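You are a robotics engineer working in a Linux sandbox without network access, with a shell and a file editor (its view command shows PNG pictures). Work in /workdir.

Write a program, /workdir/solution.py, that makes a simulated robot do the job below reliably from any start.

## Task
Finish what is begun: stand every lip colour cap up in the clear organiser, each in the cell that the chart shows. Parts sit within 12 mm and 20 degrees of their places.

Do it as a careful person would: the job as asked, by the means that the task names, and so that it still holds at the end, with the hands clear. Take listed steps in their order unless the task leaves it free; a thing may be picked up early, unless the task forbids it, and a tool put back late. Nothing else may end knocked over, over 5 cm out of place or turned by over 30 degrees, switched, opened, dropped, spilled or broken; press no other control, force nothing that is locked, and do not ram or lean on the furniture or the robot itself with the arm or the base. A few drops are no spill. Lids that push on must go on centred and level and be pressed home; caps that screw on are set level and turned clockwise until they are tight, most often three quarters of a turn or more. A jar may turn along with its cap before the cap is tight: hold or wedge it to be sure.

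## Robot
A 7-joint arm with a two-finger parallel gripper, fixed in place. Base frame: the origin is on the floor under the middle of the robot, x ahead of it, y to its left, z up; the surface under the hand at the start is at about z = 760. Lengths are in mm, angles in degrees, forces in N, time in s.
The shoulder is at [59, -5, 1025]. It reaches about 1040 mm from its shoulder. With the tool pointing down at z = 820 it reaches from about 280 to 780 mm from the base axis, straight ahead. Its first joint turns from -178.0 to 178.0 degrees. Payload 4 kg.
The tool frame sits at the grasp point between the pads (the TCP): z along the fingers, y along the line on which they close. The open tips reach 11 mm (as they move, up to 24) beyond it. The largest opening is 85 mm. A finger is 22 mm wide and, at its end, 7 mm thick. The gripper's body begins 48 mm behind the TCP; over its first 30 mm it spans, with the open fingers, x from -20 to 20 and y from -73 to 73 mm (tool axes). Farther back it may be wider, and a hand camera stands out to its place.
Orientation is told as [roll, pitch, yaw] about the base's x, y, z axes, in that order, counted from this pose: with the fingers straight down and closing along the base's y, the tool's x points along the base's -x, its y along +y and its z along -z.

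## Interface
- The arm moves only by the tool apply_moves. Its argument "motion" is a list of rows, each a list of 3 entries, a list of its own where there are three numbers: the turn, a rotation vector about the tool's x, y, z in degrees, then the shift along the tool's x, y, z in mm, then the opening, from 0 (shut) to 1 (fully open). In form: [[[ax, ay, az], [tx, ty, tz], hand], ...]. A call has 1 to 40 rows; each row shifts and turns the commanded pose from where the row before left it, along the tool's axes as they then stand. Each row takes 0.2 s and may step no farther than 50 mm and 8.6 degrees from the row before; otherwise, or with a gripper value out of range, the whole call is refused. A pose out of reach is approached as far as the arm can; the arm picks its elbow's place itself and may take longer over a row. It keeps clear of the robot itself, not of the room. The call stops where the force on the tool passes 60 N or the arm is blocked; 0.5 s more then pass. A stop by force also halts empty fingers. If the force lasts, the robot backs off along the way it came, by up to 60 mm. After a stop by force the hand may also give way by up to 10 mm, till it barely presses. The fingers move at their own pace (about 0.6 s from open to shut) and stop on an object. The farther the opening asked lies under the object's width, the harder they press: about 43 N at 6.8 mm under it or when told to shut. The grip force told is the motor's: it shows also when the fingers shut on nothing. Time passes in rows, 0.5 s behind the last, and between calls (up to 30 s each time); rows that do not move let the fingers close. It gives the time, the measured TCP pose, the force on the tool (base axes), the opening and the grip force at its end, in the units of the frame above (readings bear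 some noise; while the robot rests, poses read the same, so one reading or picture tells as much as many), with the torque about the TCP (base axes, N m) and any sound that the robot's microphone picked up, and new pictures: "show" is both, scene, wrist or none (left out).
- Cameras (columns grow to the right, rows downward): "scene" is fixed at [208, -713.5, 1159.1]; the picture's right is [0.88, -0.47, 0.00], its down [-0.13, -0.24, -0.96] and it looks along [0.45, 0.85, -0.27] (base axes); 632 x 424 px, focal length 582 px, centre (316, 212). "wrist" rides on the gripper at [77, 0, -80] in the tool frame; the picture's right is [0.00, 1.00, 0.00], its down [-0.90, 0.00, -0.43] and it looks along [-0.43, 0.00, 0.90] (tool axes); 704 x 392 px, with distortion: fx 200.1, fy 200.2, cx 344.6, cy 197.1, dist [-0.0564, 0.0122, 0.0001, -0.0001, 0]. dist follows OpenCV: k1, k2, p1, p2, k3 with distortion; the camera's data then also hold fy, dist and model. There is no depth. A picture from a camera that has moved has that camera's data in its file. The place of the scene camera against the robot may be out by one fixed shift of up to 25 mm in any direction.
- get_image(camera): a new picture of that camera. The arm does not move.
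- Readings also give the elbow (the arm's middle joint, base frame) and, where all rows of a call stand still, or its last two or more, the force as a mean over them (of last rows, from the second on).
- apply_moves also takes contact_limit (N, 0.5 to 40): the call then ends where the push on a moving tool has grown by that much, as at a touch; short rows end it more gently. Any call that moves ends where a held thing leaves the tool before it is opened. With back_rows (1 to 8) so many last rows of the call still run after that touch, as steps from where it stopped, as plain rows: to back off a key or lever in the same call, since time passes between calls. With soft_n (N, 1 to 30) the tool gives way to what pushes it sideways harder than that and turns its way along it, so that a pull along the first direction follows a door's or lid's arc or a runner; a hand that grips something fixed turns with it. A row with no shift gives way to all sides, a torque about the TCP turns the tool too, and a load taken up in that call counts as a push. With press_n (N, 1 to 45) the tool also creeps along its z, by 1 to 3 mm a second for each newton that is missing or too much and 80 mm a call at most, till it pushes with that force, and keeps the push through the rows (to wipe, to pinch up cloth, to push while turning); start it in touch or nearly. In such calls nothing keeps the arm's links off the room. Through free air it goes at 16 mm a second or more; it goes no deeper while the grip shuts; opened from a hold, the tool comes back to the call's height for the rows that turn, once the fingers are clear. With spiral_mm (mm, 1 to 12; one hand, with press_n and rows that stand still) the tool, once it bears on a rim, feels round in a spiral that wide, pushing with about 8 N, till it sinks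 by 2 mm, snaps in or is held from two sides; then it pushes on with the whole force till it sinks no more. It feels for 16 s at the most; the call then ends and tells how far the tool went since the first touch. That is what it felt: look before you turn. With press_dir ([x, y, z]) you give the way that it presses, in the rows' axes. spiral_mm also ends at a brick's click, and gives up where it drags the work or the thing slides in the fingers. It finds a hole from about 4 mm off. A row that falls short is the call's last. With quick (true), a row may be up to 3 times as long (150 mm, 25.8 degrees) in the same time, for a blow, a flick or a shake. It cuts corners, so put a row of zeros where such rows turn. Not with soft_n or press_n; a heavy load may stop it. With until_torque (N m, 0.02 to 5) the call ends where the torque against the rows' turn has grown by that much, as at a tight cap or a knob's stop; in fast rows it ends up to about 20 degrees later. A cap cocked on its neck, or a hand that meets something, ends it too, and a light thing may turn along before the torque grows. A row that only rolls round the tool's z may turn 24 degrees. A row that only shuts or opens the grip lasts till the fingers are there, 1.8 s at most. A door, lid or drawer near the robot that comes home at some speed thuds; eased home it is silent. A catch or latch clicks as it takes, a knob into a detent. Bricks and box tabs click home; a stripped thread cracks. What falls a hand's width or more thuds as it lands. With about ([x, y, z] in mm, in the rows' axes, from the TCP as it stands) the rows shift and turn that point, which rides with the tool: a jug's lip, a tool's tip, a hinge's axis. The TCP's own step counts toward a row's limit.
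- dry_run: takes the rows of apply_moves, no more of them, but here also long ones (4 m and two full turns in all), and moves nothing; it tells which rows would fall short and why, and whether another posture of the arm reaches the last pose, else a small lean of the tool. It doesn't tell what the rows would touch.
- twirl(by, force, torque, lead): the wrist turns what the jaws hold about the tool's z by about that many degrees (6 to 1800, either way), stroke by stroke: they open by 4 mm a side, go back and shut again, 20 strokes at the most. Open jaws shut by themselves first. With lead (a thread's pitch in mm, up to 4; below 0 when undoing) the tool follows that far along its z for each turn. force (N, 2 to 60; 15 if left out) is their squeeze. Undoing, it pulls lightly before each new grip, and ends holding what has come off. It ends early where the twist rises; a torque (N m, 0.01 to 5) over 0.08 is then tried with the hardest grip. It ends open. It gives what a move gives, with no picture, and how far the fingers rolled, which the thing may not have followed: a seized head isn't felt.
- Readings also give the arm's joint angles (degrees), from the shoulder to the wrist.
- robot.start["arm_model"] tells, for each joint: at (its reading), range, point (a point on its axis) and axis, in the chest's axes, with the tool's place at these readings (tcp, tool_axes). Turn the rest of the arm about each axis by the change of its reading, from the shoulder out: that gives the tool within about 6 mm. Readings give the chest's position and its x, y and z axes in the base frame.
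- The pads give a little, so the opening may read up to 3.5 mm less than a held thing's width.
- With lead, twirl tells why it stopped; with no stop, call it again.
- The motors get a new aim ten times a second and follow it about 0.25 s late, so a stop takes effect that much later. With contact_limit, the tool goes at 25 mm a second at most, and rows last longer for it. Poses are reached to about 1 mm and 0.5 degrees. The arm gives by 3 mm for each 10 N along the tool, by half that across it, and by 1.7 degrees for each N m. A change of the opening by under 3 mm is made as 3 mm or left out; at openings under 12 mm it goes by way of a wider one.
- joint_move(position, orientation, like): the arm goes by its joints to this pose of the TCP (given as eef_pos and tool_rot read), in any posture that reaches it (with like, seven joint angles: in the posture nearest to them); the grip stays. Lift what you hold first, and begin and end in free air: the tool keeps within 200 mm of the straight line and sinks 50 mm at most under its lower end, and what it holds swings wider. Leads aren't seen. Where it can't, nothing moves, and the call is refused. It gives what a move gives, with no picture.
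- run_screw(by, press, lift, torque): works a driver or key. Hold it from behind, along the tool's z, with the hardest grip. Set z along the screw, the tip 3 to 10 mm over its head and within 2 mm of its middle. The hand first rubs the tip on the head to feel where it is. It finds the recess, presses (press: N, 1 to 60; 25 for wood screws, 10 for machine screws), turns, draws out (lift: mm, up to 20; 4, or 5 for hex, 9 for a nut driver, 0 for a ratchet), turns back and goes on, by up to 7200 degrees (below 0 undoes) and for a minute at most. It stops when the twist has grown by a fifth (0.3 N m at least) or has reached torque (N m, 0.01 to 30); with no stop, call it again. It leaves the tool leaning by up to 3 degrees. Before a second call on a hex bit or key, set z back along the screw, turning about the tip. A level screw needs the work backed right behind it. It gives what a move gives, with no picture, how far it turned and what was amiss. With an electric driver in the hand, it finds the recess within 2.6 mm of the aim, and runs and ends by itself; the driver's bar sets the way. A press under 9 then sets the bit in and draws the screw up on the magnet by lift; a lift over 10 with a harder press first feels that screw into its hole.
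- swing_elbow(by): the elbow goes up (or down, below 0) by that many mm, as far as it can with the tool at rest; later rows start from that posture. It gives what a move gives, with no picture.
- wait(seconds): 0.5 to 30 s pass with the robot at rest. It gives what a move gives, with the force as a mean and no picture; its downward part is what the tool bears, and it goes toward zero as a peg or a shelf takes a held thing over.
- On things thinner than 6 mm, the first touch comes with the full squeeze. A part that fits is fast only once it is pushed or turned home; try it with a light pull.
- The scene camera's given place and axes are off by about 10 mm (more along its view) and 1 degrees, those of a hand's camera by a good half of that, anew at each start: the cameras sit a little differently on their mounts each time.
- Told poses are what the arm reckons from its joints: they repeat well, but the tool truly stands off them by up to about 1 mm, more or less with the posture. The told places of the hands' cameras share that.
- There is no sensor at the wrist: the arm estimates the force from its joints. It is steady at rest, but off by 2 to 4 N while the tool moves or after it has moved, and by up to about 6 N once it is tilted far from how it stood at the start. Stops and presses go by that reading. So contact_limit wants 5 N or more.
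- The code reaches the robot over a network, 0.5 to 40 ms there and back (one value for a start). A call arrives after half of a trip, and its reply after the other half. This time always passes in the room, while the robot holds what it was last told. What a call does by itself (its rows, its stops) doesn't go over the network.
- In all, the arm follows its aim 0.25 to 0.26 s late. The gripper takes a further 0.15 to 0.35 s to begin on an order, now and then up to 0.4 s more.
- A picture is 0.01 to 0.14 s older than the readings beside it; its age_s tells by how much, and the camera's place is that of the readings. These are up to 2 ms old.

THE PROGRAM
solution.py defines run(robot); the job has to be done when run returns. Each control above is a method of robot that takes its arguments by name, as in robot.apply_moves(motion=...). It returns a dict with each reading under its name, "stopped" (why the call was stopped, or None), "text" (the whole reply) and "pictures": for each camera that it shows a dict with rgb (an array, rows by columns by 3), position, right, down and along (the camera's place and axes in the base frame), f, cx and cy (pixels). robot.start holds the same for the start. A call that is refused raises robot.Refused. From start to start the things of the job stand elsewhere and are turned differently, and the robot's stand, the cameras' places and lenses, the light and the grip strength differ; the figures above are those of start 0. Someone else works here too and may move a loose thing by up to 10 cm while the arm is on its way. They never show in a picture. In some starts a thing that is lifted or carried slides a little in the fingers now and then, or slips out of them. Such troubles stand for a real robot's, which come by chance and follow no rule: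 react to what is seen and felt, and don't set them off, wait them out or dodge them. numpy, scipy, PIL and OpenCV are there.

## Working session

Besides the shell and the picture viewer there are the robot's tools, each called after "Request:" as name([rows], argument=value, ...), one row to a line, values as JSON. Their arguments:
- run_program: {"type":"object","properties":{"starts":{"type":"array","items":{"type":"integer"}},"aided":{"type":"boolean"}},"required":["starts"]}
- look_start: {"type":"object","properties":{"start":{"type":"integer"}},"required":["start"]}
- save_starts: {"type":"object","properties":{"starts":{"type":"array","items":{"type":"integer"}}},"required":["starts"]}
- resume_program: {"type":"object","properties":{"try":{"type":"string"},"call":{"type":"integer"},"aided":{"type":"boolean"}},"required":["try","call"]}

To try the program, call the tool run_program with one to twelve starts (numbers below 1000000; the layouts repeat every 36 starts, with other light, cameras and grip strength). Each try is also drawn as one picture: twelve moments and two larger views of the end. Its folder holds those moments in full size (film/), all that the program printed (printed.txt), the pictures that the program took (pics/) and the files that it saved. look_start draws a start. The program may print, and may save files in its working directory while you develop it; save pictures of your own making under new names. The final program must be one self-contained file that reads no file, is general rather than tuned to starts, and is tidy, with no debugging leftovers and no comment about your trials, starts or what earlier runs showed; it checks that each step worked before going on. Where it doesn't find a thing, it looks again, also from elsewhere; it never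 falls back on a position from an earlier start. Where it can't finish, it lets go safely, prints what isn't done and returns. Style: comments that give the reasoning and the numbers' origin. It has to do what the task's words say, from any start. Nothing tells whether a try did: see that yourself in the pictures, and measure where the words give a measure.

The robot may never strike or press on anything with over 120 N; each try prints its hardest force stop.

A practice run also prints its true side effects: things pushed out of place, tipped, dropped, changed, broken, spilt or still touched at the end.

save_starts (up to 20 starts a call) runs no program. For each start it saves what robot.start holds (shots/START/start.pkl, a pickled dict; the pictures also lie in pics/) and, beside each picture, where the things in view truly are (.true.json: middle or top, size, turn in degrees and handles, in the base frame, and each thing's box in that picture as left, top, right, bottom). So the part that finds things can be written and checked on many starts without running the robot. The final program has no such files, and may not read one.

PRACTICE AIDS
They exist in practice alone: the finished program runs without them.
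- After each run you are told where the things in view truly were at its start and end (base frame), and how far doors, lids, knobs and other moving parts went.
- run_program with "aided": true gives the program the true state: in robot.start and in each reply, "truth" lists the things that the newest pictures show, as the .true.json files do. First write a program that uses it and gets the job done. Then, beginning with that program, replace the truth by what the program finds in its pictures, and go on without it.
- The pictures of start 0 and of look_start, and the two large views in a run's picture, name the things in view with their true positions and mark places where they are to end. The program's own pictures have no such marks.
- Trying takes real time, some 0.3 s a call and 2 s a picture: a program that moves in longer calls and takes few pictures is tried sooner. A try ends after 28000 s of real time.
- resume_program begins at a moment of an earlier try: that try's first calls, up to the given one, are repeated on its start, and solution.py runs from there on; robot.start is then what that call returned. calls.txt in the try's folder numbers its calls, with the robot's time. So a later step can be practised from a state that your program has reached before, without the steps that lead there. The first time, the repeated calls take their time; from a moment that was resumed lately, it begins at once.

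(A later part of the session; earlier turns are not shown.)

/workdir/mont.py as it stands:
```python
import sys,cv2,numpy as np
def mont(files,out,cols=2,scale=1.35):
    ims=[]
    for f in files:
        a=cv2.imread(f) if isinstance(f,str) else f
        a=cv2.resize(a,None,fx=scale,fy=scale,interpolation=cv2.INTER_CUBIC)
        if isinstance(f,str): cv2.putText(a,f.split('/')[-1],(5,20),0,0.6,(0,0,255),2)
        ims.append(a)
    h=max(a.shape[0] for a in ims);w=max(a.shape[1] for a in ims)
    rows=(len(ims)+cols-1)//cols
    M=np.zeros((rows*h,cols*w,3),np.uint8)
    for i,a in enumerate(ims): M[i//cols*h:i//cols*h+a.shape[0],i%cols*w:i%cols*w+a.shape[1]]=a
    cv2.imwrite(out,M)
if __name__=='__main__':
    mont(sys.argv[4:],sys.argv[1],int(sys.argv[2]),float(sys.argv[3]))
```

View /tmp/a.png

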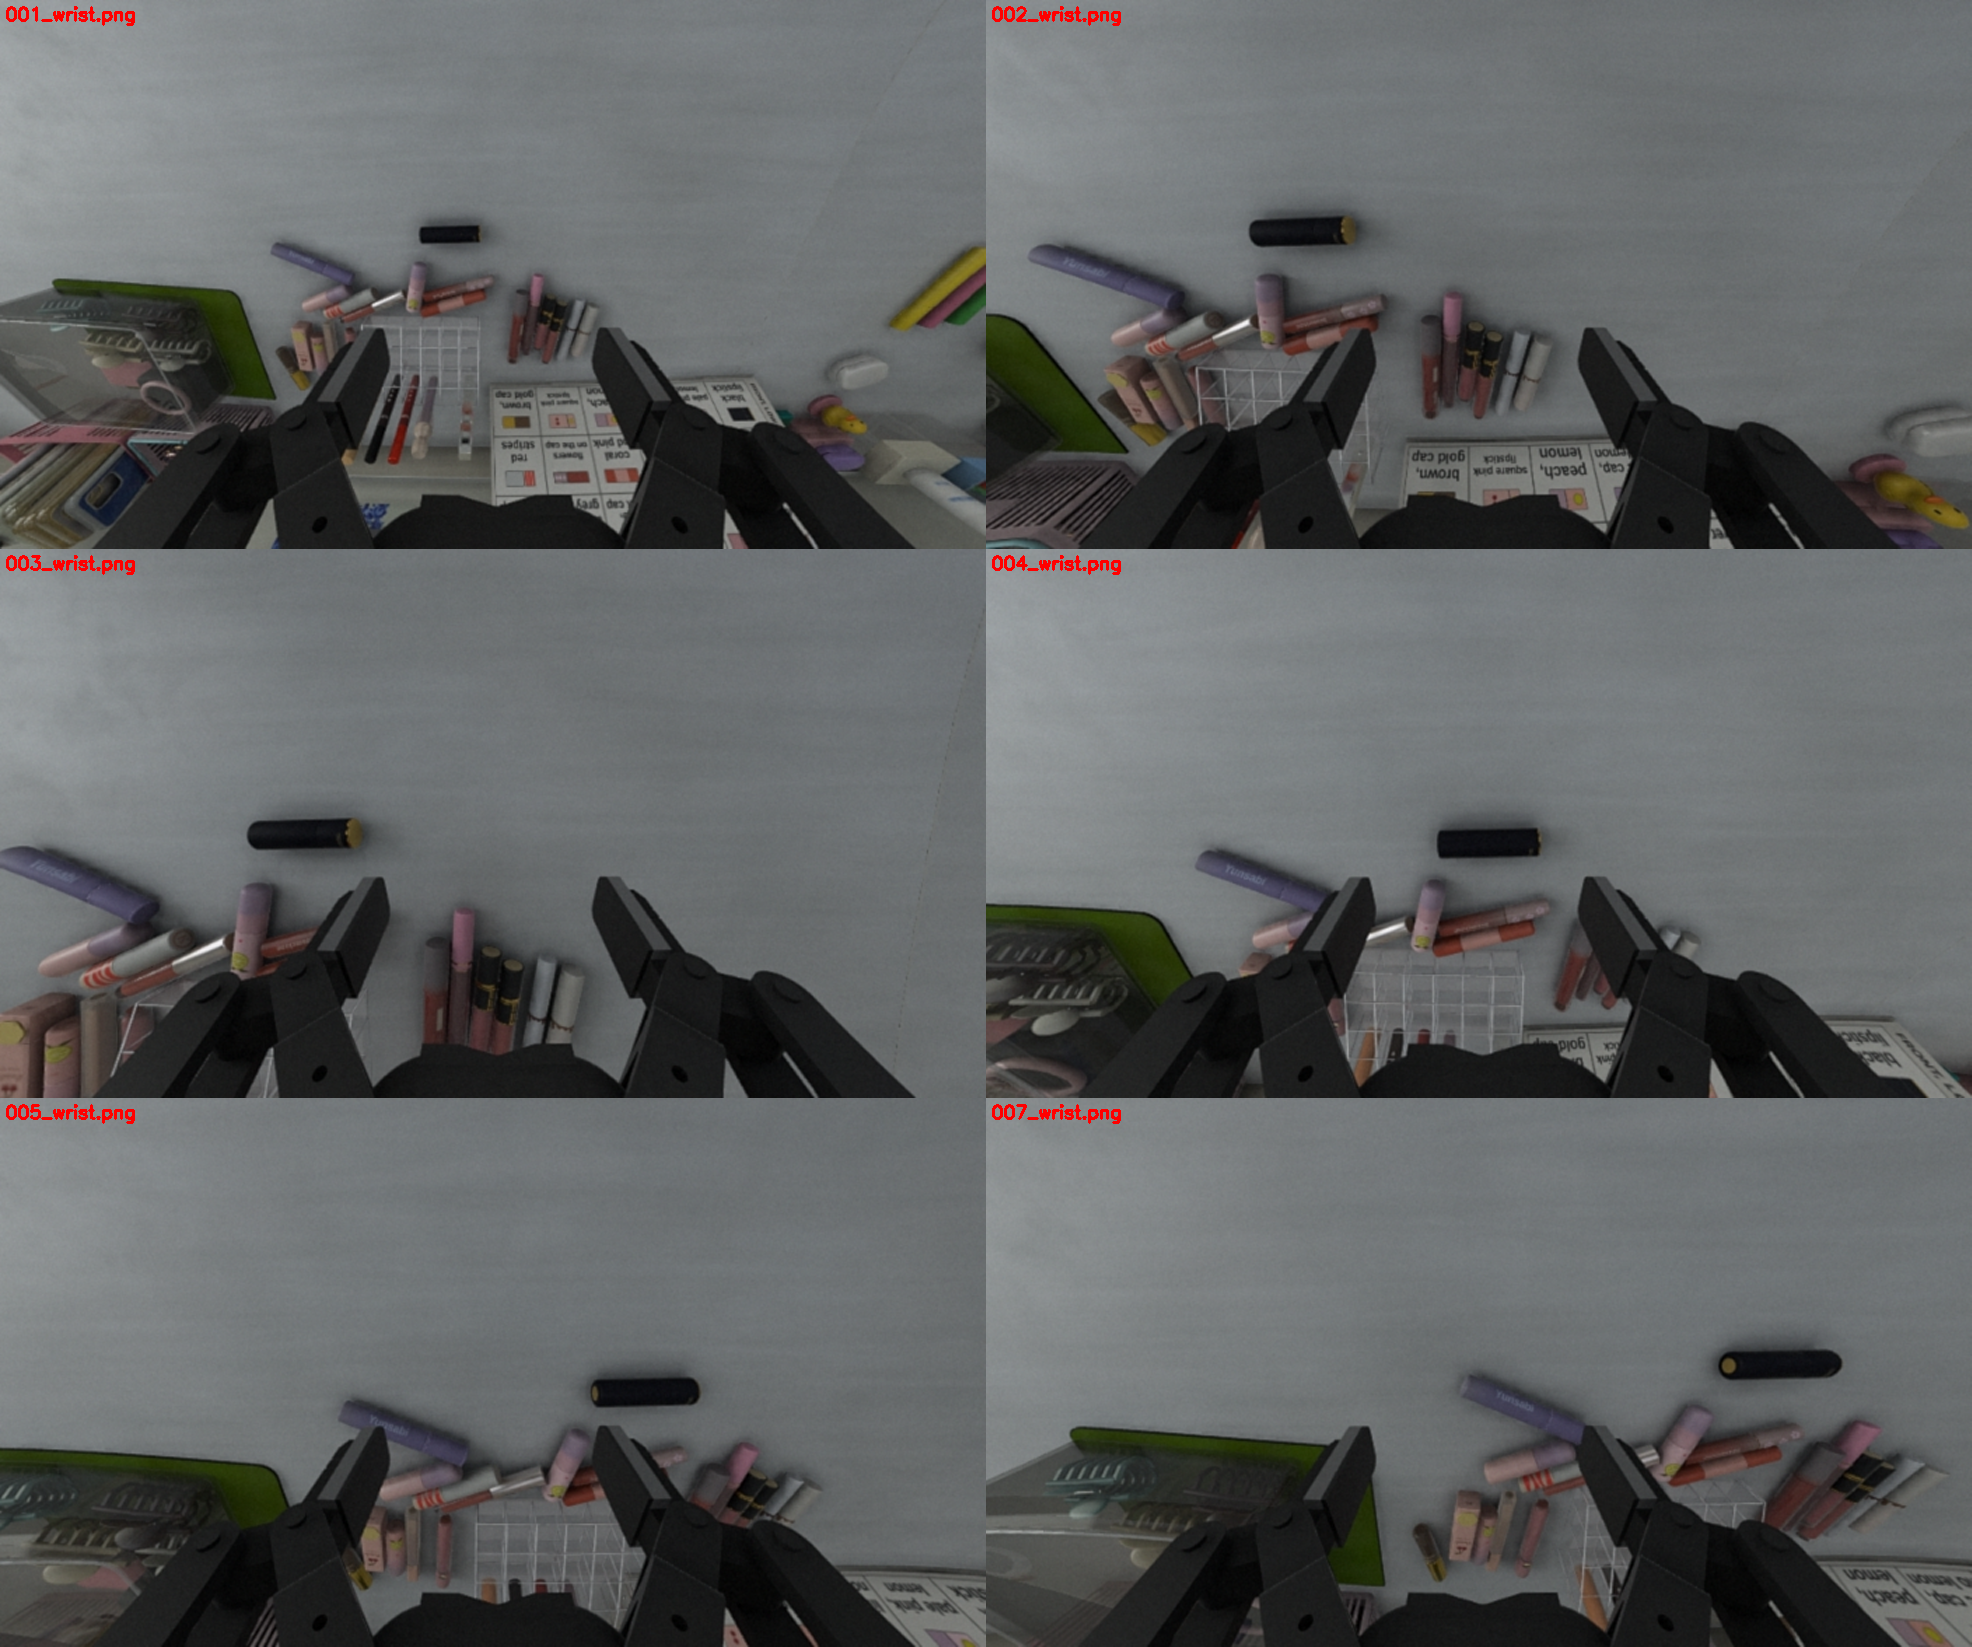

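View /tmp/b.png

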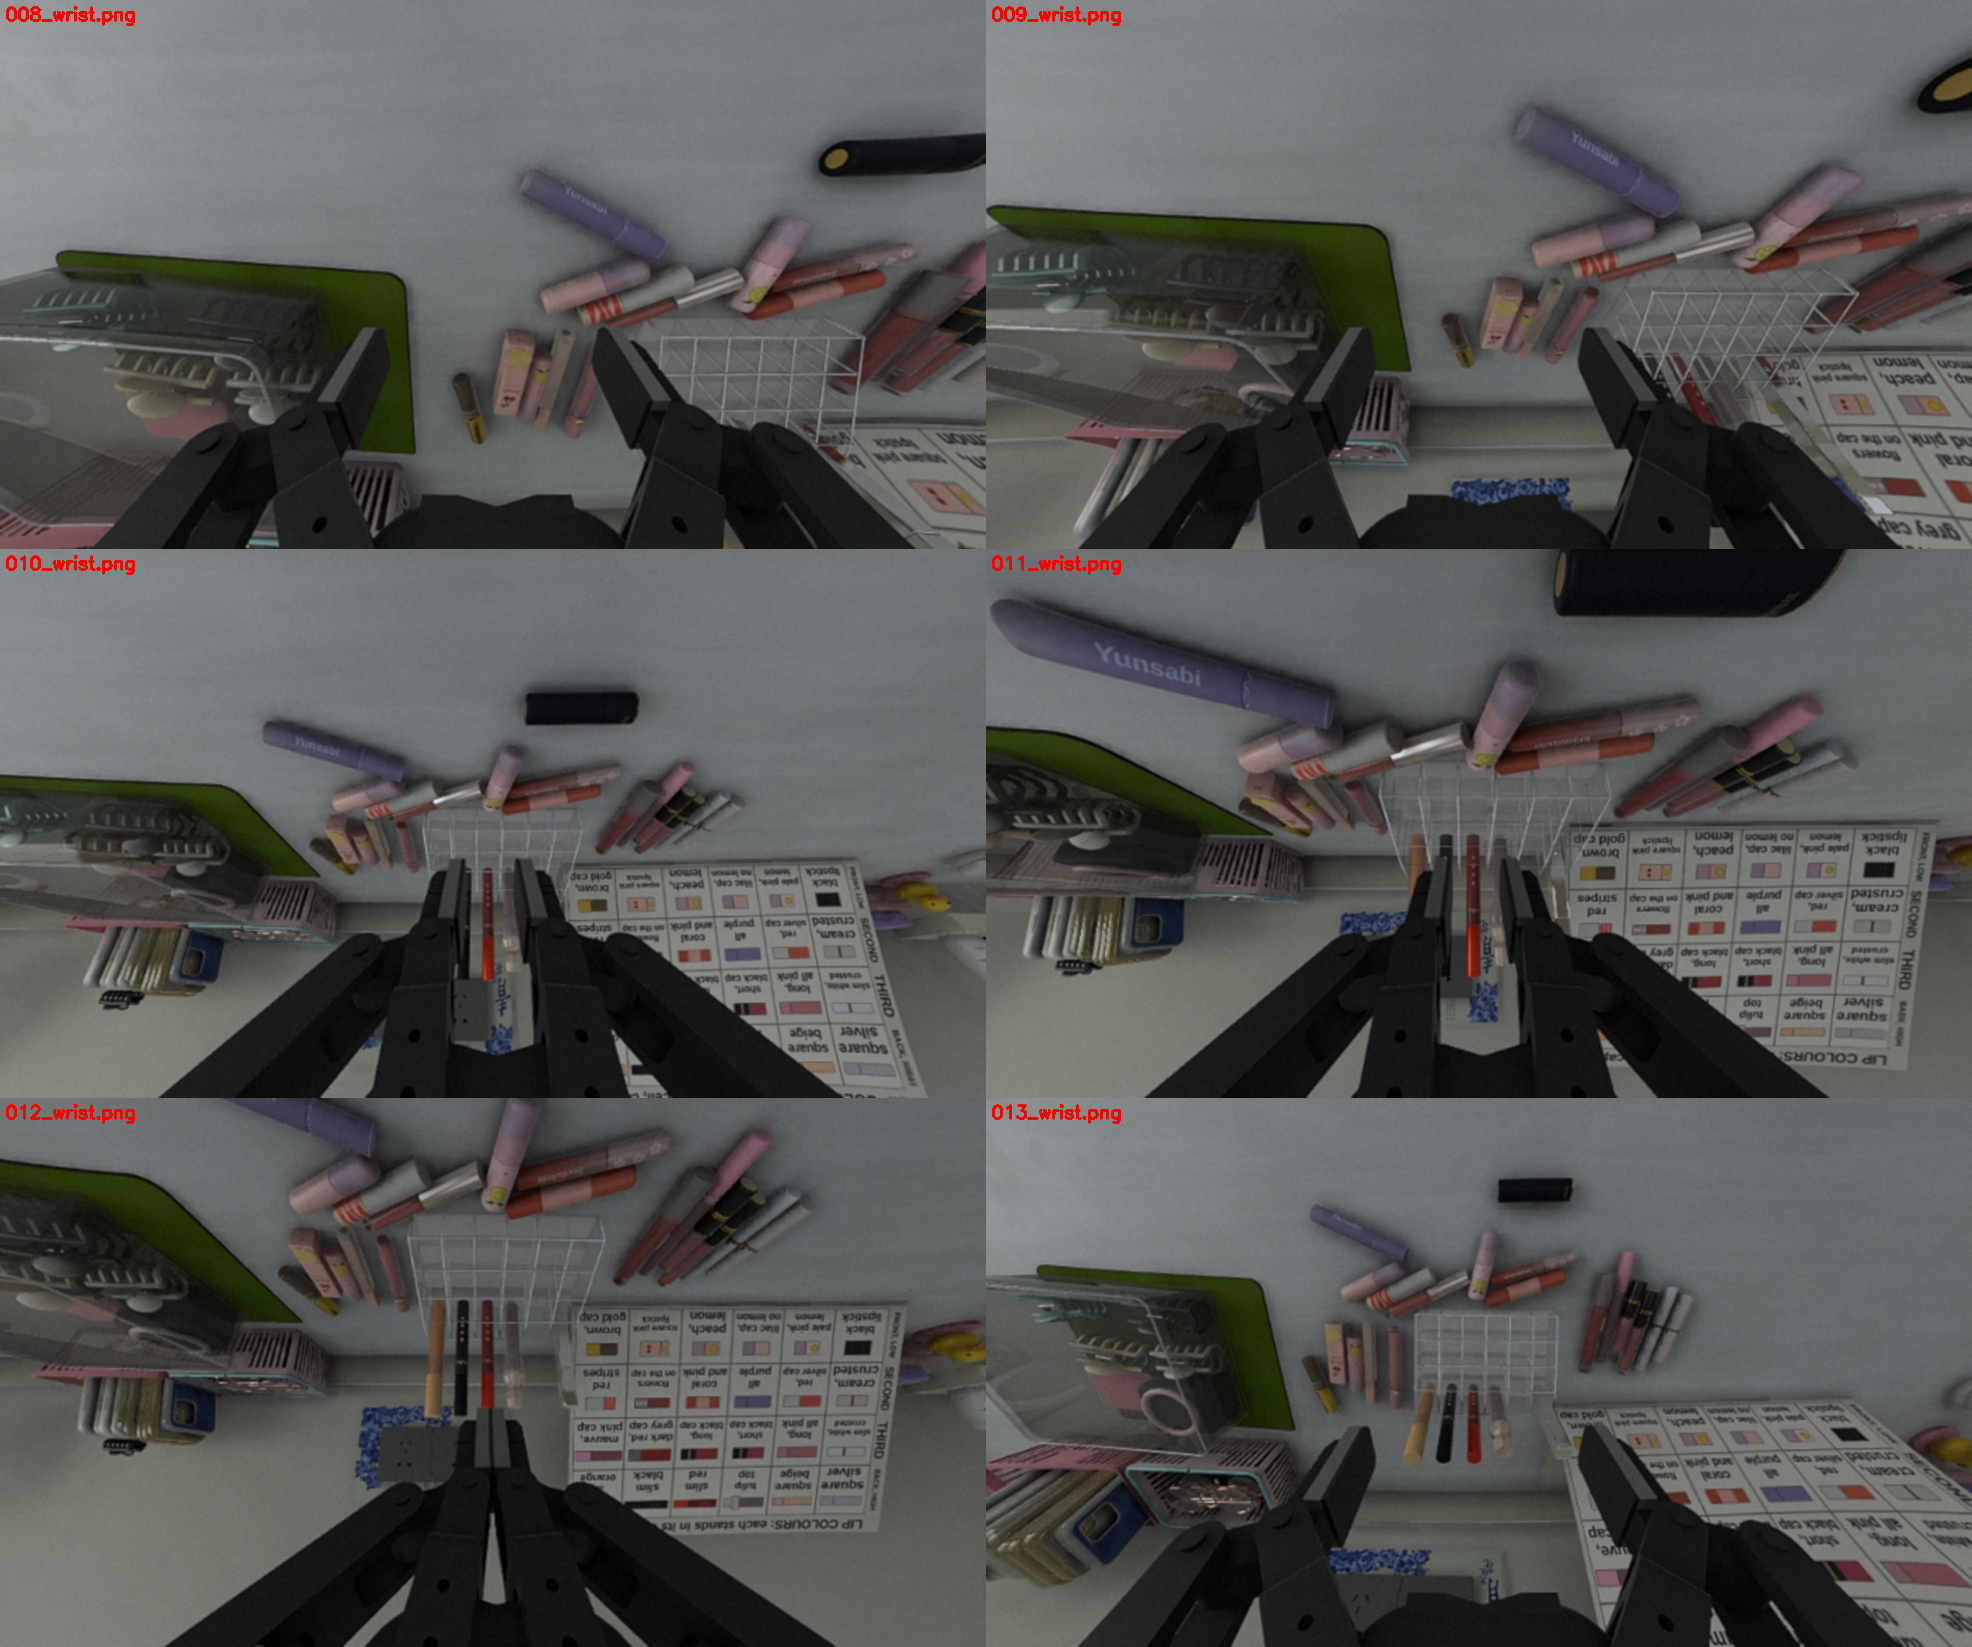

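```bash
mkdir -p /workdir/dev; cd /workdir; cat > dev/exp_base.py <<'E'
import numpy as np, pickle, math, time
from scipy.spatial.transform import Rotation as Rot
R0=np.diag([-1.,1,-1])
def pose(r): return np.array(r['eef_pos'],float), Rot.from_euler('xyz',r['tool_rot'],degrees=True).as_matrix()@R0
def ori(yaw,pitch=0,roll=0): return Rot.from_euler('xyz',[roll,pitch,yaw],degrees=True).as_matrix()@R0
class X:
    def __init__(s,robot):
        s.r=robot; s.last=robot.start; s.log=[robot.start]; s.hand=1.0; s.t0=time.time(); s.ypr=np.array([0.,0,0])
    def rec(s,r,tag=''):
        s.last=r; s.log.append(r)
        print(len(s.log)-1,tag,'wall %.1f'%(time.time()-s.t0),'clock',r['clock'],r['eef_pos'],r['tool_rot'],'F',r['wrist_force'],'w',r['grip_width'],r['gripper_force'],'J',r['joint angles'],'STOP',r['stopped'])
        return r
    def go(s,p1,ypr=None,hand=None,show='wrist',step=45,still=1,**kw):
        p,R=pose(s.last); p1=np.array(p1,float)
        ypr=s.ypr if ypr is None else np.array((list(ypr)+[0,0])[:3],float)
        if hand is not None: s.hand=hand
        n=int(max(1,math.ceil(np.linalg.norm(p1-p)/step),math.ceil(np.linalg.norm(ypr-s.ypr)/7.5)))
        rows=[];Rc=R
        for i in range(n):
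            Rn=ori(*(s.ypr+(ypr-s.ypr)*(i+1)/n))
            rows.append([Rot.from_matrix(Rc.T@Rn).as_rotvec(degrees=True).tolist(),(Rc.T@(p1-p)/n).tolist(),s.hand]);Rc=Rn
        rows+=[[[0,0,0],[0,0,0],s.hand]]*still
        s.ypr=ypr
        while len(rows)>40:
            s.rec(s.r.apply_moves(motion=rows[:40],**kw)); rows=rows[40:]
        if show: kw['show']=show
        return s.rec(s.r.apply_moves(motion=rows,**kw),str(p1.round(1))+str(ypr))
    def save(s): pickle.dump(s.log,open('log.pkl','wb'))
E
cat > dev/geo.py <<'E'
import numpy as np, cv2, pickle
from scipy.spatial.transform import Rotation as Rot
from scipy.optimize import least_squares
R0=np.diag([-1.,1,-1])
def pose(r): return np.array(r['eef_pos'],float), Rot.from_euler('xyz',r['tool_rot'],degrees=True).as_matrix()@R0
class Cam:
    def __init__(s,pic,corr=np.zeros(6)):
        s.pic=pic; s.rgb=pic['rgb']
        A=np.array([pic['right'],pic['down'],pic['along']],float).T
        u,_,vt=np.linalg.svd(A); s.R0=u@vt; s.p0=np.array(pic['position'],float)
        s.f=np.array([pic['f'],pic.get('fy',pic['f'])]); s.c=np.array([pic['cx'],pic['cy']])
        s.d=np.array(pic.get('dist',np.zeros(5)),float); s.set(corr)
    def set(s,corr):
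        s.p=s.p0+s.R0@corr[:3]; s.R=s.R0@Rot.from_rotvec(corr[3:6],degrees=True).as_matrix()
        s.off=corr[6:8] if len(corr)>6 else np.zeros(2)
    def proj(s,P):
        q=(np.asarray(P,float)-s.p)@s.R
        x,y=q[...,0]/q[...,2],q[...,1]/q[...,2]; r2=x*x+y*y; k1,k2,p1,p2,k3=s.d
        g=1+r2*(k1+r2*(k2+r2*k3))
        return np.stack([x*g+2*p1*x*y+p2*(r2+2*x*x),y*g+p1*(r2+2*y*y)+2*p2*x*y],-1)*s.f+s.c+s.off
    def norm(s,uv):
        K=np.array([[s.f[0],0,s.c[0]+s.off[0]],[0,s.f[1],s.c[1]+s.off[1]],[0,0,1]])
        n=cv2.undistortPointsIter(np.asarray(uv,float).reshape(-1,1,2),K,s.d,None,None,(3,30,1e-9)).reshape(-1,2)
        return np.c_[n,np.ones(len(n))]
    def ray(s,uv):
        d=s.norm(uv)@s.R.T; return d/np.linalg.norm(d,axis=1,keepdims=True)
    def plane(s,uv,z):
        d=s.ray(uv); return s.p+d*((z-s.p[2])/d[:,2])[:,None]
    def warp(s,P,img=None):
        uv=s.proj(P).astype(np.float32); bad=((P-s.p)@s.R)[...,2]<5; uv[bad]=-99
        return cv2.remap(s.rgb if img is None else img,uv[...,0],uv[...,1],cv2.INTER_CUBIC)
def tri(cams,uvs):
    A=np.zeros((3,3));b=np.zeros(3)
    for c,uv in zip(cams,uvs):
        d=c.ray([uv])[0];M=np.eye(3)-np.outer(d,d);A+=M;b+=M@c.p
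    return np.linalg.solve(A,b)
E
python3 - <<'E'
import sys; sys.path.insert(0,'dev')
from geo import *
L=pickle.load(open('runs/003_start1/log.pkl','rb'))
for r in L:
    c=Cam(r['pictures']['wrist']); p,R=pose(r)
    print((R.T@(c.p-p)).round(2),(R.T@c.R)[:,2].round(4),r['pictures']['wrist']['age_s'])
print(L[0].keys()); print(L[0]['text'])
c10=Cam(L[10]['pictures']['wrist']);c12=Cam(L[12]['pictures']['wrist']); c0=Cam(L[0]['pictures']['scene']); c11=Cam(L[11]['pictures']['wrist'])
# chart corners
print(tri([c10,c0],[(908/1.4,(1303-1098)/1.4),(586/2.5,566/2.5)]))
print(tri([c10,c0],[(878/1.4,(1531-1098)/1.4),(688/2.5,245/2.5)]))
print(c10.plane([(570/1.4,(1303-1098)/1.4),(908/1.4,(1303-1098)/1.4),(400/1.4,(1355-1098)/1.4)],760))
print(c11.plane(np.array([(1252-986,1280-1098),(1293-986,1428-1098),(1228-986,1305-1098)])/1.4,760))
E
```

```text
[ 77.4  -0.7 -80.9] [-4.307e-01  1.000e-04  9.025e-01] 0.093
[ 76.9  -0.5 -80.4] [-4.312e-01  2.000e-04  9.022e-01] 0.096
[ 77.76  -0.62 -80.54] [-4.305e-01  8.000e-04  9.026e-01] 0.099
[ 77.2  -0.8 -80.5] [-0.4308  0.      0.9024] 0.093
[ 77.04  -0.8  -80.47] [-4.315e-01  8.000e-04  9.021e-01] 0.086
[ 77.44  -0.8  -80.56] [-4.316e-01 -1.000e-04  9.021e-01] 0.106
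[ 77.68  -0.46 -80.83] [-0.4317 -0.      0.902 ] 0.097
[ 76.78  -0.46 -80.59] [-4.312e-01 -4.000e-04  9.023e-01] 0.1
[ 77.13  -0.69 -80.99] [-4.304e-01 -2.000e-04  9.026e-01] 0.094
[ 76.94  -0.9  -80.88] [-4.304e-01  3.000e-04  9.026e-01] 0.103
[ 76.73  -0.46 -80.53] [-4.310e-01 -8.000e-04  9.024e-01] 0.085
[ 77.24  -0.54 -80.66] [-0.4314  0.0014  0.9022] 0.091
[ 76.87  -0.6  -80.74] [-4.315e-01  1.000e-04  9.021e-01] 0.105
dict_keys(['stopped', 'text', 'clock', 'eef_pos', 'tool_rot', 'wrist_force', 'ft_torque', 'grip_width', 'gripper_force', 'joint angles', 'elbow', "joints allow a turn about the tool's z of", 'chest position', 'chest axes', 'truth', 'pictures'])
clock: 1.5
eef_pos: [559.6, 100.2, 999.1]
tool_rot: [0.0, 0.0, 0.0]
wrist_force: [0.3, 0.0, 0.0]
ft_torque: [0.01, 0.13, -0.01]
grip_width: 85.0
gripper_force: 0.0
joint angles: [-17.9, 40.4, -56.9, 74.5, 33.2, 82.1, 143.4]
elbow: [313.1, -91.0, 1349.1]
joints allow a turn about the tool's z of: [360.0, -50.0]
chest position: [-0.1, -0.0, 1024.9]
chest axes: [[1.0, 0.0, 0.0], [0.0, 1.0, 0.0], [0.0, 0.0, 1.0]]
[548.1132828   34.18380811 935.76157981]
[ 957.86981221  546.84638911 1036.30403051]
[[ 818.23161612  106.52992656  760.        ]
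 [ 807.87684093  532.89616636  760.        ]
 [ 979.60730476 -143.78428021  760.        ]]
[[ 657.97777115 -244.44011467  760.        ]
 [ 861.01222786 -251.4772944   760.        ]
 [ 685.51018679 -283.1329371   760.        ]]
```

```bash
cd /workdir; cat dev/exp_base.py > solution.py; cat >> solution.py <<'E'
def run(robot):
    x=X(robot)
    sg=1 if robot.start['joint angles'][6]<0 else -1
    x.go([600,0,1020],(0,0),still=2)
    if x.last['joint angles'][6]<0: sg=1
    else: sg=-1
    print('sg',sg)
    x.go([560,100*sg,1000],(sg*90,0),still=2,show='both')
    x.go([520,200*sg,990],(sg*180,15),still=2)
    x.go([660,170*sg,970],(sg*180,20),still=2)
    x.go([660,0,970],(sg*180,20),still=2)
    x.go([660,-170*sg,970],(sg*180,20),still=2)
    x.go([520,-170*sg,970],(sg*180,20),still=2)
    x.go([520,0,970],(sg*180,20),still=2)
    x.go([560,-100*sg,1000],(sg*260,0),hand=0.25,still=2,show='both')
    x.save()
E
```

```text
(no output)
```

Request:
run_program(starts=[0,4])

```text
start 0: the program ran to its end; ended at 21 s after 9 calls; force stops 0; side effects: none; picture: runs/004_start0/film.png
truly, at the start (base frame, mm): clear lipstick organiser middle [527.0, 24.0, 791.0], turned -90.0 degrees; pale pink lemon-print lip gloss middle [661.0, -41.0, 769.0], turned 76.0 degrees; lilac-cap lip gloss middle [669.0, -167.0, 769.0], turned 22.0 degrees; peach lemon-print lip gloss middle [849.0, -190.0, 769.0], turned -119.0 degrees; square pink lipstick middle [771.0, -102.0, 771.0], turned -122.0 degrees; gold-cap lip gloss middle [811.0, -258.0, 768.0], turned -80.0 degrees; crusted cream lip oil middle [733.0, 181.0, 768.0], turned 81.0 degrees; silver-cap lip gloss middle [688.0, -118.0, 768.0], turned 24.0 degrees; purple lip cream middle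 [584.0, -141.0, 768.0], turned -45.0 degrees; coral and pink lip tint middle [670.0, 15.0, 768.0], turned -161.0 degrees; flower-cap lip gloss middle [656.0, 1.0, 767.0], turned 15.0 degrees; red-striped lip tint middle [681.0, -146.0, 769.0], turned 24.0 degrees; crusted white lip tint middle [737.0, 162.0, 766.0], turned 82.0 degrees; clear pink lip gloss middle [783.0, -44.0, 768.0], turned -103.0 degrees; short pink black-cap lip gloss middle [722.0, 124.0, 768.0], turned 83.0 degrees; long red black-cap lip gloss middle [740.0, 139.0, 768.0], turned 83.0 degrees
truly, at the end (base frame, mm): clear lipstick organiser middle [527.0, 24.0, 791.0], turned -90.0 degrees; black lipstick middle [618.0, 35.0, 770.0], turned -166.0 degrees; pale pink lemon-print lip gloss middle [661.0, -41.0, 769.0], turned 76.0 degrees; lilac-cap lip gloss middle [669.0, -167.0, 769.0], turned 22.0 degrees; peach lemon-print lip gloss middle [849.0, -190.0, 769.0], turned -119.0 degrees; square pink lipstick middle [771.0, -102.0, 771.0], turned -122.0 degrees; gold-cap lip gloss middle [811.0, -258.0, 768.0], turned -80.0 degrees; crusted cream lip oil middle [733.0, 181.0, 768.0], turned 81.0 degrees; silver-cap lip gloss middle [688.0, -118.0, 768.0], turned 24.0 degrees; purple lip cream middle [584.0, -141.0, 768.0], turned -45.0 degrees; coral and pink lip tint middle [670.0, 15.0, 768.0], turned -161.0 degrees; flower-cap lip gloss middle [656.0, 1.0, 767.0], turned 15.0 degrees; red-striped lip tint middle [681.0, -146.0, 769.0], turned 24.0 degrees; crusted white lip tint middle [737.0, 162.0, 766.0], turned 82.0 degrees; clear pink lip gloss middle [783.0, -44.0, 768.0], turned -103.0 degrees; short pink black-cap lip gloss middle [722.0, 124.0, 768.0], turned 83.0 degrees
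1 [ 600.    0. 1020.][0. 0. 0.] wall 3.0 clock 2.4 [599.8, 0.7, 1020.1] [-0.1, 0.0, 0.0] F [0.1, -1.7, 0.8] w 85.1 0.1 J [16.8, 34.7, 32.2, 66.8, -17.8, 83.1, -167.2] STOP None
sg 1
2 [ 560.  100. 1000.][90.  0.  0.] wall 7.0 clock 5.7 [559.4, 99.7, 999.5] [0.1, 0.0, 90.2] F [0.1, -1.9, 1.4] w 85.1 0.0 J [17.9, 29.4, 11.2, 76.1, -5.6, 75.1, -96.4] STOP None
3 [520. 200. 990.][180.  15.   0.] wall 10.7 clock 9.2 [520.7, 199.7, 990.3] [0.0, 15.0, 179.7] F [0.7, -1.1, 0.8] w 85.1 0.0 J [21.8, 20.4, -7.8, 94.3, 12.4, 52.9, -35.6] STOP None
4 [660. 170. 970.][180.  20.   0.] wall 13.2 clock 11.0 [660.0, 170.2, 969.5] [0.0, 20.0, -180.0] F [-0.5, 0.1, 1.2] w 85.1 0.0 J [14.5, 33.6, -7.5, 78.2, 14.2, 50.3, -27.4] STOP None
5 [660.   0. 970.][180.  20.   0.] wall 16.0 clock 12.7 [660.3, 0.6, 970.0] [0.0, 20.0, -179.9] F [1.8, 0.2, 0.9] w 85.1 0.0 J [-6.9, 30.3, -10.8, 84.4, 8.3, 46.0, -6.2] STOP None
6 [ 660. -170.  970.][180.  20.   0.] wall 18.6 clock 14.4 [660.0, -170.1, 969.8] [0.0, 19.9, -180.0] F [1.3, -1.2, 1.5] w 85.1 0.0 J [-27.3, 34.2, -14.0, 78.0, 2.7, 49.4, 15.6] STOP None
7 [ 520. -170.  970.][180.  20.   0.] wall 21.2 clock 16.2 [519.4, -170.4, 969.5] [0.0, 20.0, -180.0] F [1.7, -0.8, 1.3] w 85.1 0.0 J [-41.2, 18.8, -20.0, 103.9, -2.2, 39.9, 24.7] STOP None
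8 [520.   0. 970.][180.  20.   0.] wall 23.8 clock 17.9 [520.0, 0.6, 970.0] [-0.1, 20.3, 179.8] F [1.6, -2.3, 1.6] w 85.1 0.1 J [-15.0, 13.6, -18.0, 110.8, 8.0, 36.1, -7.5] STOP None
9 [ 560. -100. 1000.][260.   0.   0.] wall 28.4 clock 21.1 [560.8, -100.3, 999.9] [-0.1, 0.1, -100.0] F [-0.4, 0.0, 2.1] w 21.8 0.0 J [-31.7, 34.2, -36.2, 74.4, 19.8, 77.7, 76.1] STOP None

start 4: the program ran to its end; ended at 21 s after 9 calls; force stops 0; side effects: none; picture: runs/004_start4/film.png
truly, at the start (base frame, mm): clear lipstick organiser middle [479.0, -86.0, 791.0], turned -93.0 degrees; black lipstick middle [545.0, 66.0, 770.0], turned -175.0 degrees; pale pink lemon-print lip gloss middle [700.0, 7.0, 769.0], turned 54.0 degrees; lilac-cap lip gloss middle [619.0, -167.0, 769.0], turned 23.0 degrees; peach lemon-print lip gloss middle [661.0, -231.0, 769.0], turned -92.0 degrees; square pink lipstick middle [785.0, -83.0, 771.0], turned -114.0 degrees; gold-cap lip gloss middle [776.0, -246.0, 768.0], turned -90.0 degrees; crusted cream lip oil middle [683.0, 181.0, 768.0], turned 81.0 degrees; silver-cap lip gloss middle [696.0, -73.0, 768.0], turned 2.0 degrees; purple lip cream middle [581.0, -123.0, 768.0], turned -13.0 degrees; coral and pink lip tint middle [620.0, 15.0, 768.0], turned -161.0 degrees; flower-cap lip gloss middle [606.0, 2.0, 767.0], turned 16.0 degrees; red-striped lip tint middle [631.0, -145.0, 769.0], turned 24.0 degrees; crusted white lip tint middle [687.0, 162.0, 766.0], turned 82.0 degrees; clear pink lip gloss middle [709.0, -144.0, 768.0], turned -96.0 degrees; short pink black-cap lip gloss middle [672.0, 125.0, 768.0], turned 83.0 degrees
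truly, at the end (base frame, mm): clear lipstick organiser middle [479.0, -86.0, 791.0], turned -93.0 degrees; black lipstick middle [545.0, 66.0, 770.0], turned -175.0 degrees; pale pink lemon-print lip gloss middle [700.0, 7.0, 769.0], turned 54.0 degrees; lilac-cap lip gloss middle [619.0, -167.0, 769.0], turned 23.0 degrees; peach lemon-print lip gloss middle [661.0, -231.0, 769.0], turned -92.0 degrees; square pink lipstick middle [785.0, -83.0, 771.0], turned -114.0 degrees; gold-cap lip gloss middle [776.0, -246.0, 768.0], turned -90.0 degrees; crusted cream lip oil middle [683.0, 181.0, 768.0], turned 81.0 degrees; silver-cap lip gloss middle [696.0, -73.0, 768.0], turned 2.0 degrees; purple lip cream middle [581.0, -123.0, 768.0], turned -13.0 degrees; coral and pink lip tint middle [620.0, 15.0, 768.0], turned -161.0 degrees; flower-cap lip gloss middle [606.0, 2.0, 767.0], turned 16.0 degrees; red-striped lip tint middle [631.0, -145.0, 769.0], turned 24.0 degrees; crusted white lip tint middle [687.0, 162.0, 766.0], turned 82.0 degrees; clear pink lip gloss middle [709.0, -144.0, 768.0], turned -96.0 degrees; short pink black-cap lip gloss middle [672.0, 125.0, 768.0], turned 83.0 degrees
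1 [ 600.    0. 1020.][0. 0. 0.] wall 3.3 clock 2.5 [599.2, 0.6, 1019.5] [-0.1, -0.1, 0.0] F [-1.1, -1.7, -0.4] w 85.1 0.0 J [6.0, 32.8, 11.4, 66.5, -6.2, 81.2, -175.6] STOP None
sg 1
2 [ 560.  100. 1000.][90.  0.  0.] wall 7.9 clock 5.8 [559.9, 99.8, 1001.0] [0.2, 0.0, 90.0] F [0.3, 0.3, -1.4] w 85.1 0.1 J [5.2, 30.0, -10.0, 75.2, 5.1, 75.4, -105.1] STOP None
3 [520. 200. 990.][180.  15.   0.] wall 11.8 clock 9.4 [520.5, 199.5, 990.0] [0.0, 15.0, 180.0] F [-0.1, 0.8, -0.1] w 85.1 0.0 J [6.4, 23.0, -29.8, 93.9, 23.7, 55.3, -44.8] STOP None
4 [660. 170. 970.][180.  20.   0.] wall 14.2 clock 11.1 [660.5, 170.1, 969.9] [0.0, 20.1, 180.0] F [1.9, -0.6, -0.1] w 85.1 0.0 J [3.8, 36.0, -26.4, 77.7, 29.0, 53.3, -37.6] STOP None
5 [660.   0. 970.][180.  20.   0.] wall 17.3 clock 12.8 [659.6, 0.0, 969.8] [0.0, 20.0, 179.9] F [0.2, 1.0, -0.2] w 85.1 0.0 J [-18.9, 33.2, -30.9, 84.1, 24.4, 48.3, -18.3] STOP None
6 [ 660. -170.  970.][180.  20.   0.] wall 19.9 clock 14.5 [659.9, -170.3, 968.9] [-0.3, 20.0, 179.9] F [0.6, 1.8, 0.6] w 85.1 0.1 J [-39.0, 38.1, -35.5, 77.5, 20.9, 51.3, 2.9] STOP None
7 [ 520. -170.  970.][180.  20.   0.] wall 22.5 clock 16.2 [520.2, -169.7, 969.8] [0.2, 20.1, -179.8] F [0.7, 0.6, 1.0] w 85.1 0.0 J [-56.1, 22.6, -41.3, 103.5, 12.7, 40.4, 11.3] STOP None
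8 [520.   0. 970.][180.  20.   0.] wall 25.2 clock 17.9 [519.6, 0.4, 971.2] [0.0, 19.9, -180.0] F [0.6, 0.4, 0.8] w 85.1 0.1 J [-31.3, 16.6, -38.9, 109.8, 19.4, 38.4, -17.9] STOP None
9 [ 560. -100. 1000.][260.   0.   0.] wall 30.1 clock 21.1 [560.8, -100.5, 999.4] [-0.1, 0.1, -100.1] F [-1.3, -0.3, 0.7] w 21.4 0.1 J [-40.8, 40.9, -57.8, 74.2, 33.9, 82.6, 65.5] STOP None
```

```bash
cd /workdir; cat runs/00[45]*/printed.txt
```

```text
1 [ 600.    0. 1020.][0. 0. 0.] wall 3.0 clock 2.4 [599.8, 0.7, 1020.1] [-0.1, 0.0, 0.0] F [0.1, -1.7, 0.8] w 85.1 0.1 J [16.8, 34.7, 32.2, 66.8, -17.8, 83.1, -167.2] STOP None
sg 1
2 [ 560.  100. 1000.][90.  0.  0.] wall 7.0 clock 5.7 [559.4, 99.7, 999.5] [0.1, 0.0, 90.2] F [0.1, -1.9, 1.4] w 85.1 0.0 J [17.9, 29.4, 11.2, 76.1, -5.6, 75.1, -96.4] STOP None
3 [520. 200. 990.][180.  15.   0.] wall 10.7 clock 9.2 [520.7, 199.7, 990.3] [0.0, 15.0, 179.7] F [0.7, -1.1, 0.8] w 85.1 0.0 J [21.8, 20.4, -7.8, 94.3, 12.4, 52.9, -35.6] STOP None
4 [660. 170. 970.][180.  20.   0.] wall 13.2 clock 11.0 [660.0, 170.2, 969.5] [0.0, 20.0, -180.0] F [-0.5, 0.1, 1.2] w 85.1 0.0 J [14.5, 33.6, -7.5, 78.2, 14.2, 50.3, -27.4] STOP None
5 [660.   0. 970.][180.  20.   0.] wall 16.0 clock 12.7 [660.3, 0.6, 970.0] [0.0, 20.0, -179.9] F [1.8, 0.2, 0.9] w 85.1 0.0 J [-6.9, 30.3, -10.8, 84.4, 8.3, 46.0, -6.2] STOP None
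6 [ 660. -170.  970.][180.  20.   0.] wall 18.6 clock 14.4 [660.0, -170.1, 969.8] [0.0, 19.9, -180.0] F [1.3, -1.2, 1.5] w 85.1 0.0 J [-27.3, 34.2, -14.0, 78.0, 2.7, 49.4, 15.6] STOP None
7 [ 520. -170.  970.][180.  20.   0.] wall 21.2 clock 16.2 [519.4, -170.4, 969.5] [0.0, 20.0, -180.0] F [1.7, -0.8, 1.3] w 85.1 0.0 J [-41.2, 18.8, -20.0, 103.9, -2.2, 39.9, 24.7] STOP None
8 [520.   0. 970.][180.  20.   0.] wall 23.8 clock 17.9 [520.0, 0.6, 970.0] [-0.1, 20.3, 179.8] F [1.6, -2.3, 1.6] w 85.1 0.1 J [-15.0, 13.6, -18.0, 110.8, 8.0, 36.1, -7.5] STOP None
9 [ 560. -100. 1000.][260.   0.   0.] wall 28.4 clock 21.1 [560.8, -100.3, 999.9] [-0.1, 0.1, -100.0] F [-0.4, 0.0, 2.1] w 21.8 0.0 J [-31.7, 34.2, -36.2, 74.4, 19.8, 77.7, 76.1] STOP None
1 [ 600.    0. 1020.][0. 0. 0.] wall 3.3 clock 2.5 [599.2, 0.6, 1019.5] [-0.1, -0.1, 0.0] F [-1.1, -1.7, -0.4] w 85.1 0.0 J [6.0, 32.8, 11.4, 66.5, -6.2, 81.2, -175.6] STOP None
sg 1
2 [ 560.  100. 1000.][90.  0.  0.] wall 7.9 clock 5.8 [559.9, 99.8, 1001.0] [0.2, 0.0, 90.0] F [0.3, 0.3, -1.4] w 85.1 0.1 J [5.2, 30.0, -10.0, 75.2, 5.1, 75.4, -105.1] STOP None
3 [520. 200. 990.][180.  15.   0.] wall 11.8 clock 9.4 [520.5, 199.5, 990.0] [0.0, 15.0, 180.0] F [-0.1, 0.8, -0.1] w 85.1 0.0 J [6.4, 23.0, -29.8, 93.9, 23.7, 55.3, -44.8] STOP None
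4 [660. 170. 970.][180.  20.   0.] wall 14.2 clock 11.1 [660.5, 170.1, 969.9] [0.0, 20.1, 180.0] F [1.9, -0.6, -0.1] w 85.1 0.0 J [3.8, 36.0, -26.4, 77.7, 29.0, 53.3, -37.6] STOP None
5 [660.   0. 970.][180.  20.   0.] wall 17.3 clock 12.8 [659.6, 0.0, 969.8] [0.0, 20.0, 179.9] F [0.2, 1.0, -0.2] w 85.1 0.0 J [-18.9, 33.2, -30.9, 84.1, 24.4, 48.3, -18.3] STOP None
6 [ 660. -170.  970.][180.  20.   0.] wall 19.9 clock 14.5 [659.9, -170.3, 968.9] [-0.3, 20.0, 179.9] F [0.6, 1.8, 0.6] w 85.1 0.1 J [-39.0, 38.1, -35.5, 77.5, 20.9, 51.3, 2.9] STOP None
7 [ 520. -170.  970.][180.  20.   0.] wall 22.5 clock 16.2 [520.2, -169.7, 969.8] [0.2, 20.1, -179.8] F [0.7, 0.6, 1.0] w 85.1 0.0 J [-56.1, 22.6, -41.3, 103.5, 12.7, 40.4, 11.3] STOP None
8 [520.   0. 970.][180.  20.   0.] wall 25.2 clock 17.9 [519.6, 0.4, 971.2] [0.0, 19.9, -180.0] F [0.6, 0.4, 0.8] w 85.1 0.1 J [-31.3, 16.6, -38.9, 109.8, 19.4, 38.4, -17.9] STOP None
9 [ 560. -100. 1000.][260.   0.   0.] wall 30.1 clock 21.1 [560.8, -100.5, 999.4] [-0.1, 0.1, -100.1] F [-1.3, -0.3, 0.7] w 21.4 0.1 J [-40.8, 40.9, -57.8, 74.2, 33.9, 82.6, 65.5] STOP None
```

```bash
cd /workdir; python3 - <<'E'
s=open('dev/exp_base.py').read()
s=s.replace("print(len(s.log)-1,tag,","print(len(s.log)-1,tag,").replace("'STOP',r['stopped'])","'STOP',r['stopped'],file=open('trace.txt','a'))")
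open('dev/exp_base.py','w').write(s)
t=open('solution.py').read()
t=s+t[t.index('def run('):].replace("    print('sg',sg)\n","")
open('solution.py','w').write(t)
E
P=runs/004_start0/pics; python3 mont.py /tmp/a.png 2 1.4 $P/00[2-9]_wrist.png; ls $P
```

```text
000_scene.json
000_scene.png
000_wrist.json
000_wrist.png
001_wrist.json
001_wrist.png
002_scene.json
002_scene.png
002_wrist.json
002_wrist.png
003_wrist.json
003_wrist.png
004_wrist.json
004_wrist.png
006_wrist.json
006_wrist.png
007_wrist.json
007_wrist.png
008_wrist.json
008_wrist.png
010_wrist.json
010_wrist.png
011_scene.json
011_scene.png
011_wrist.json
011_wrist.png
```

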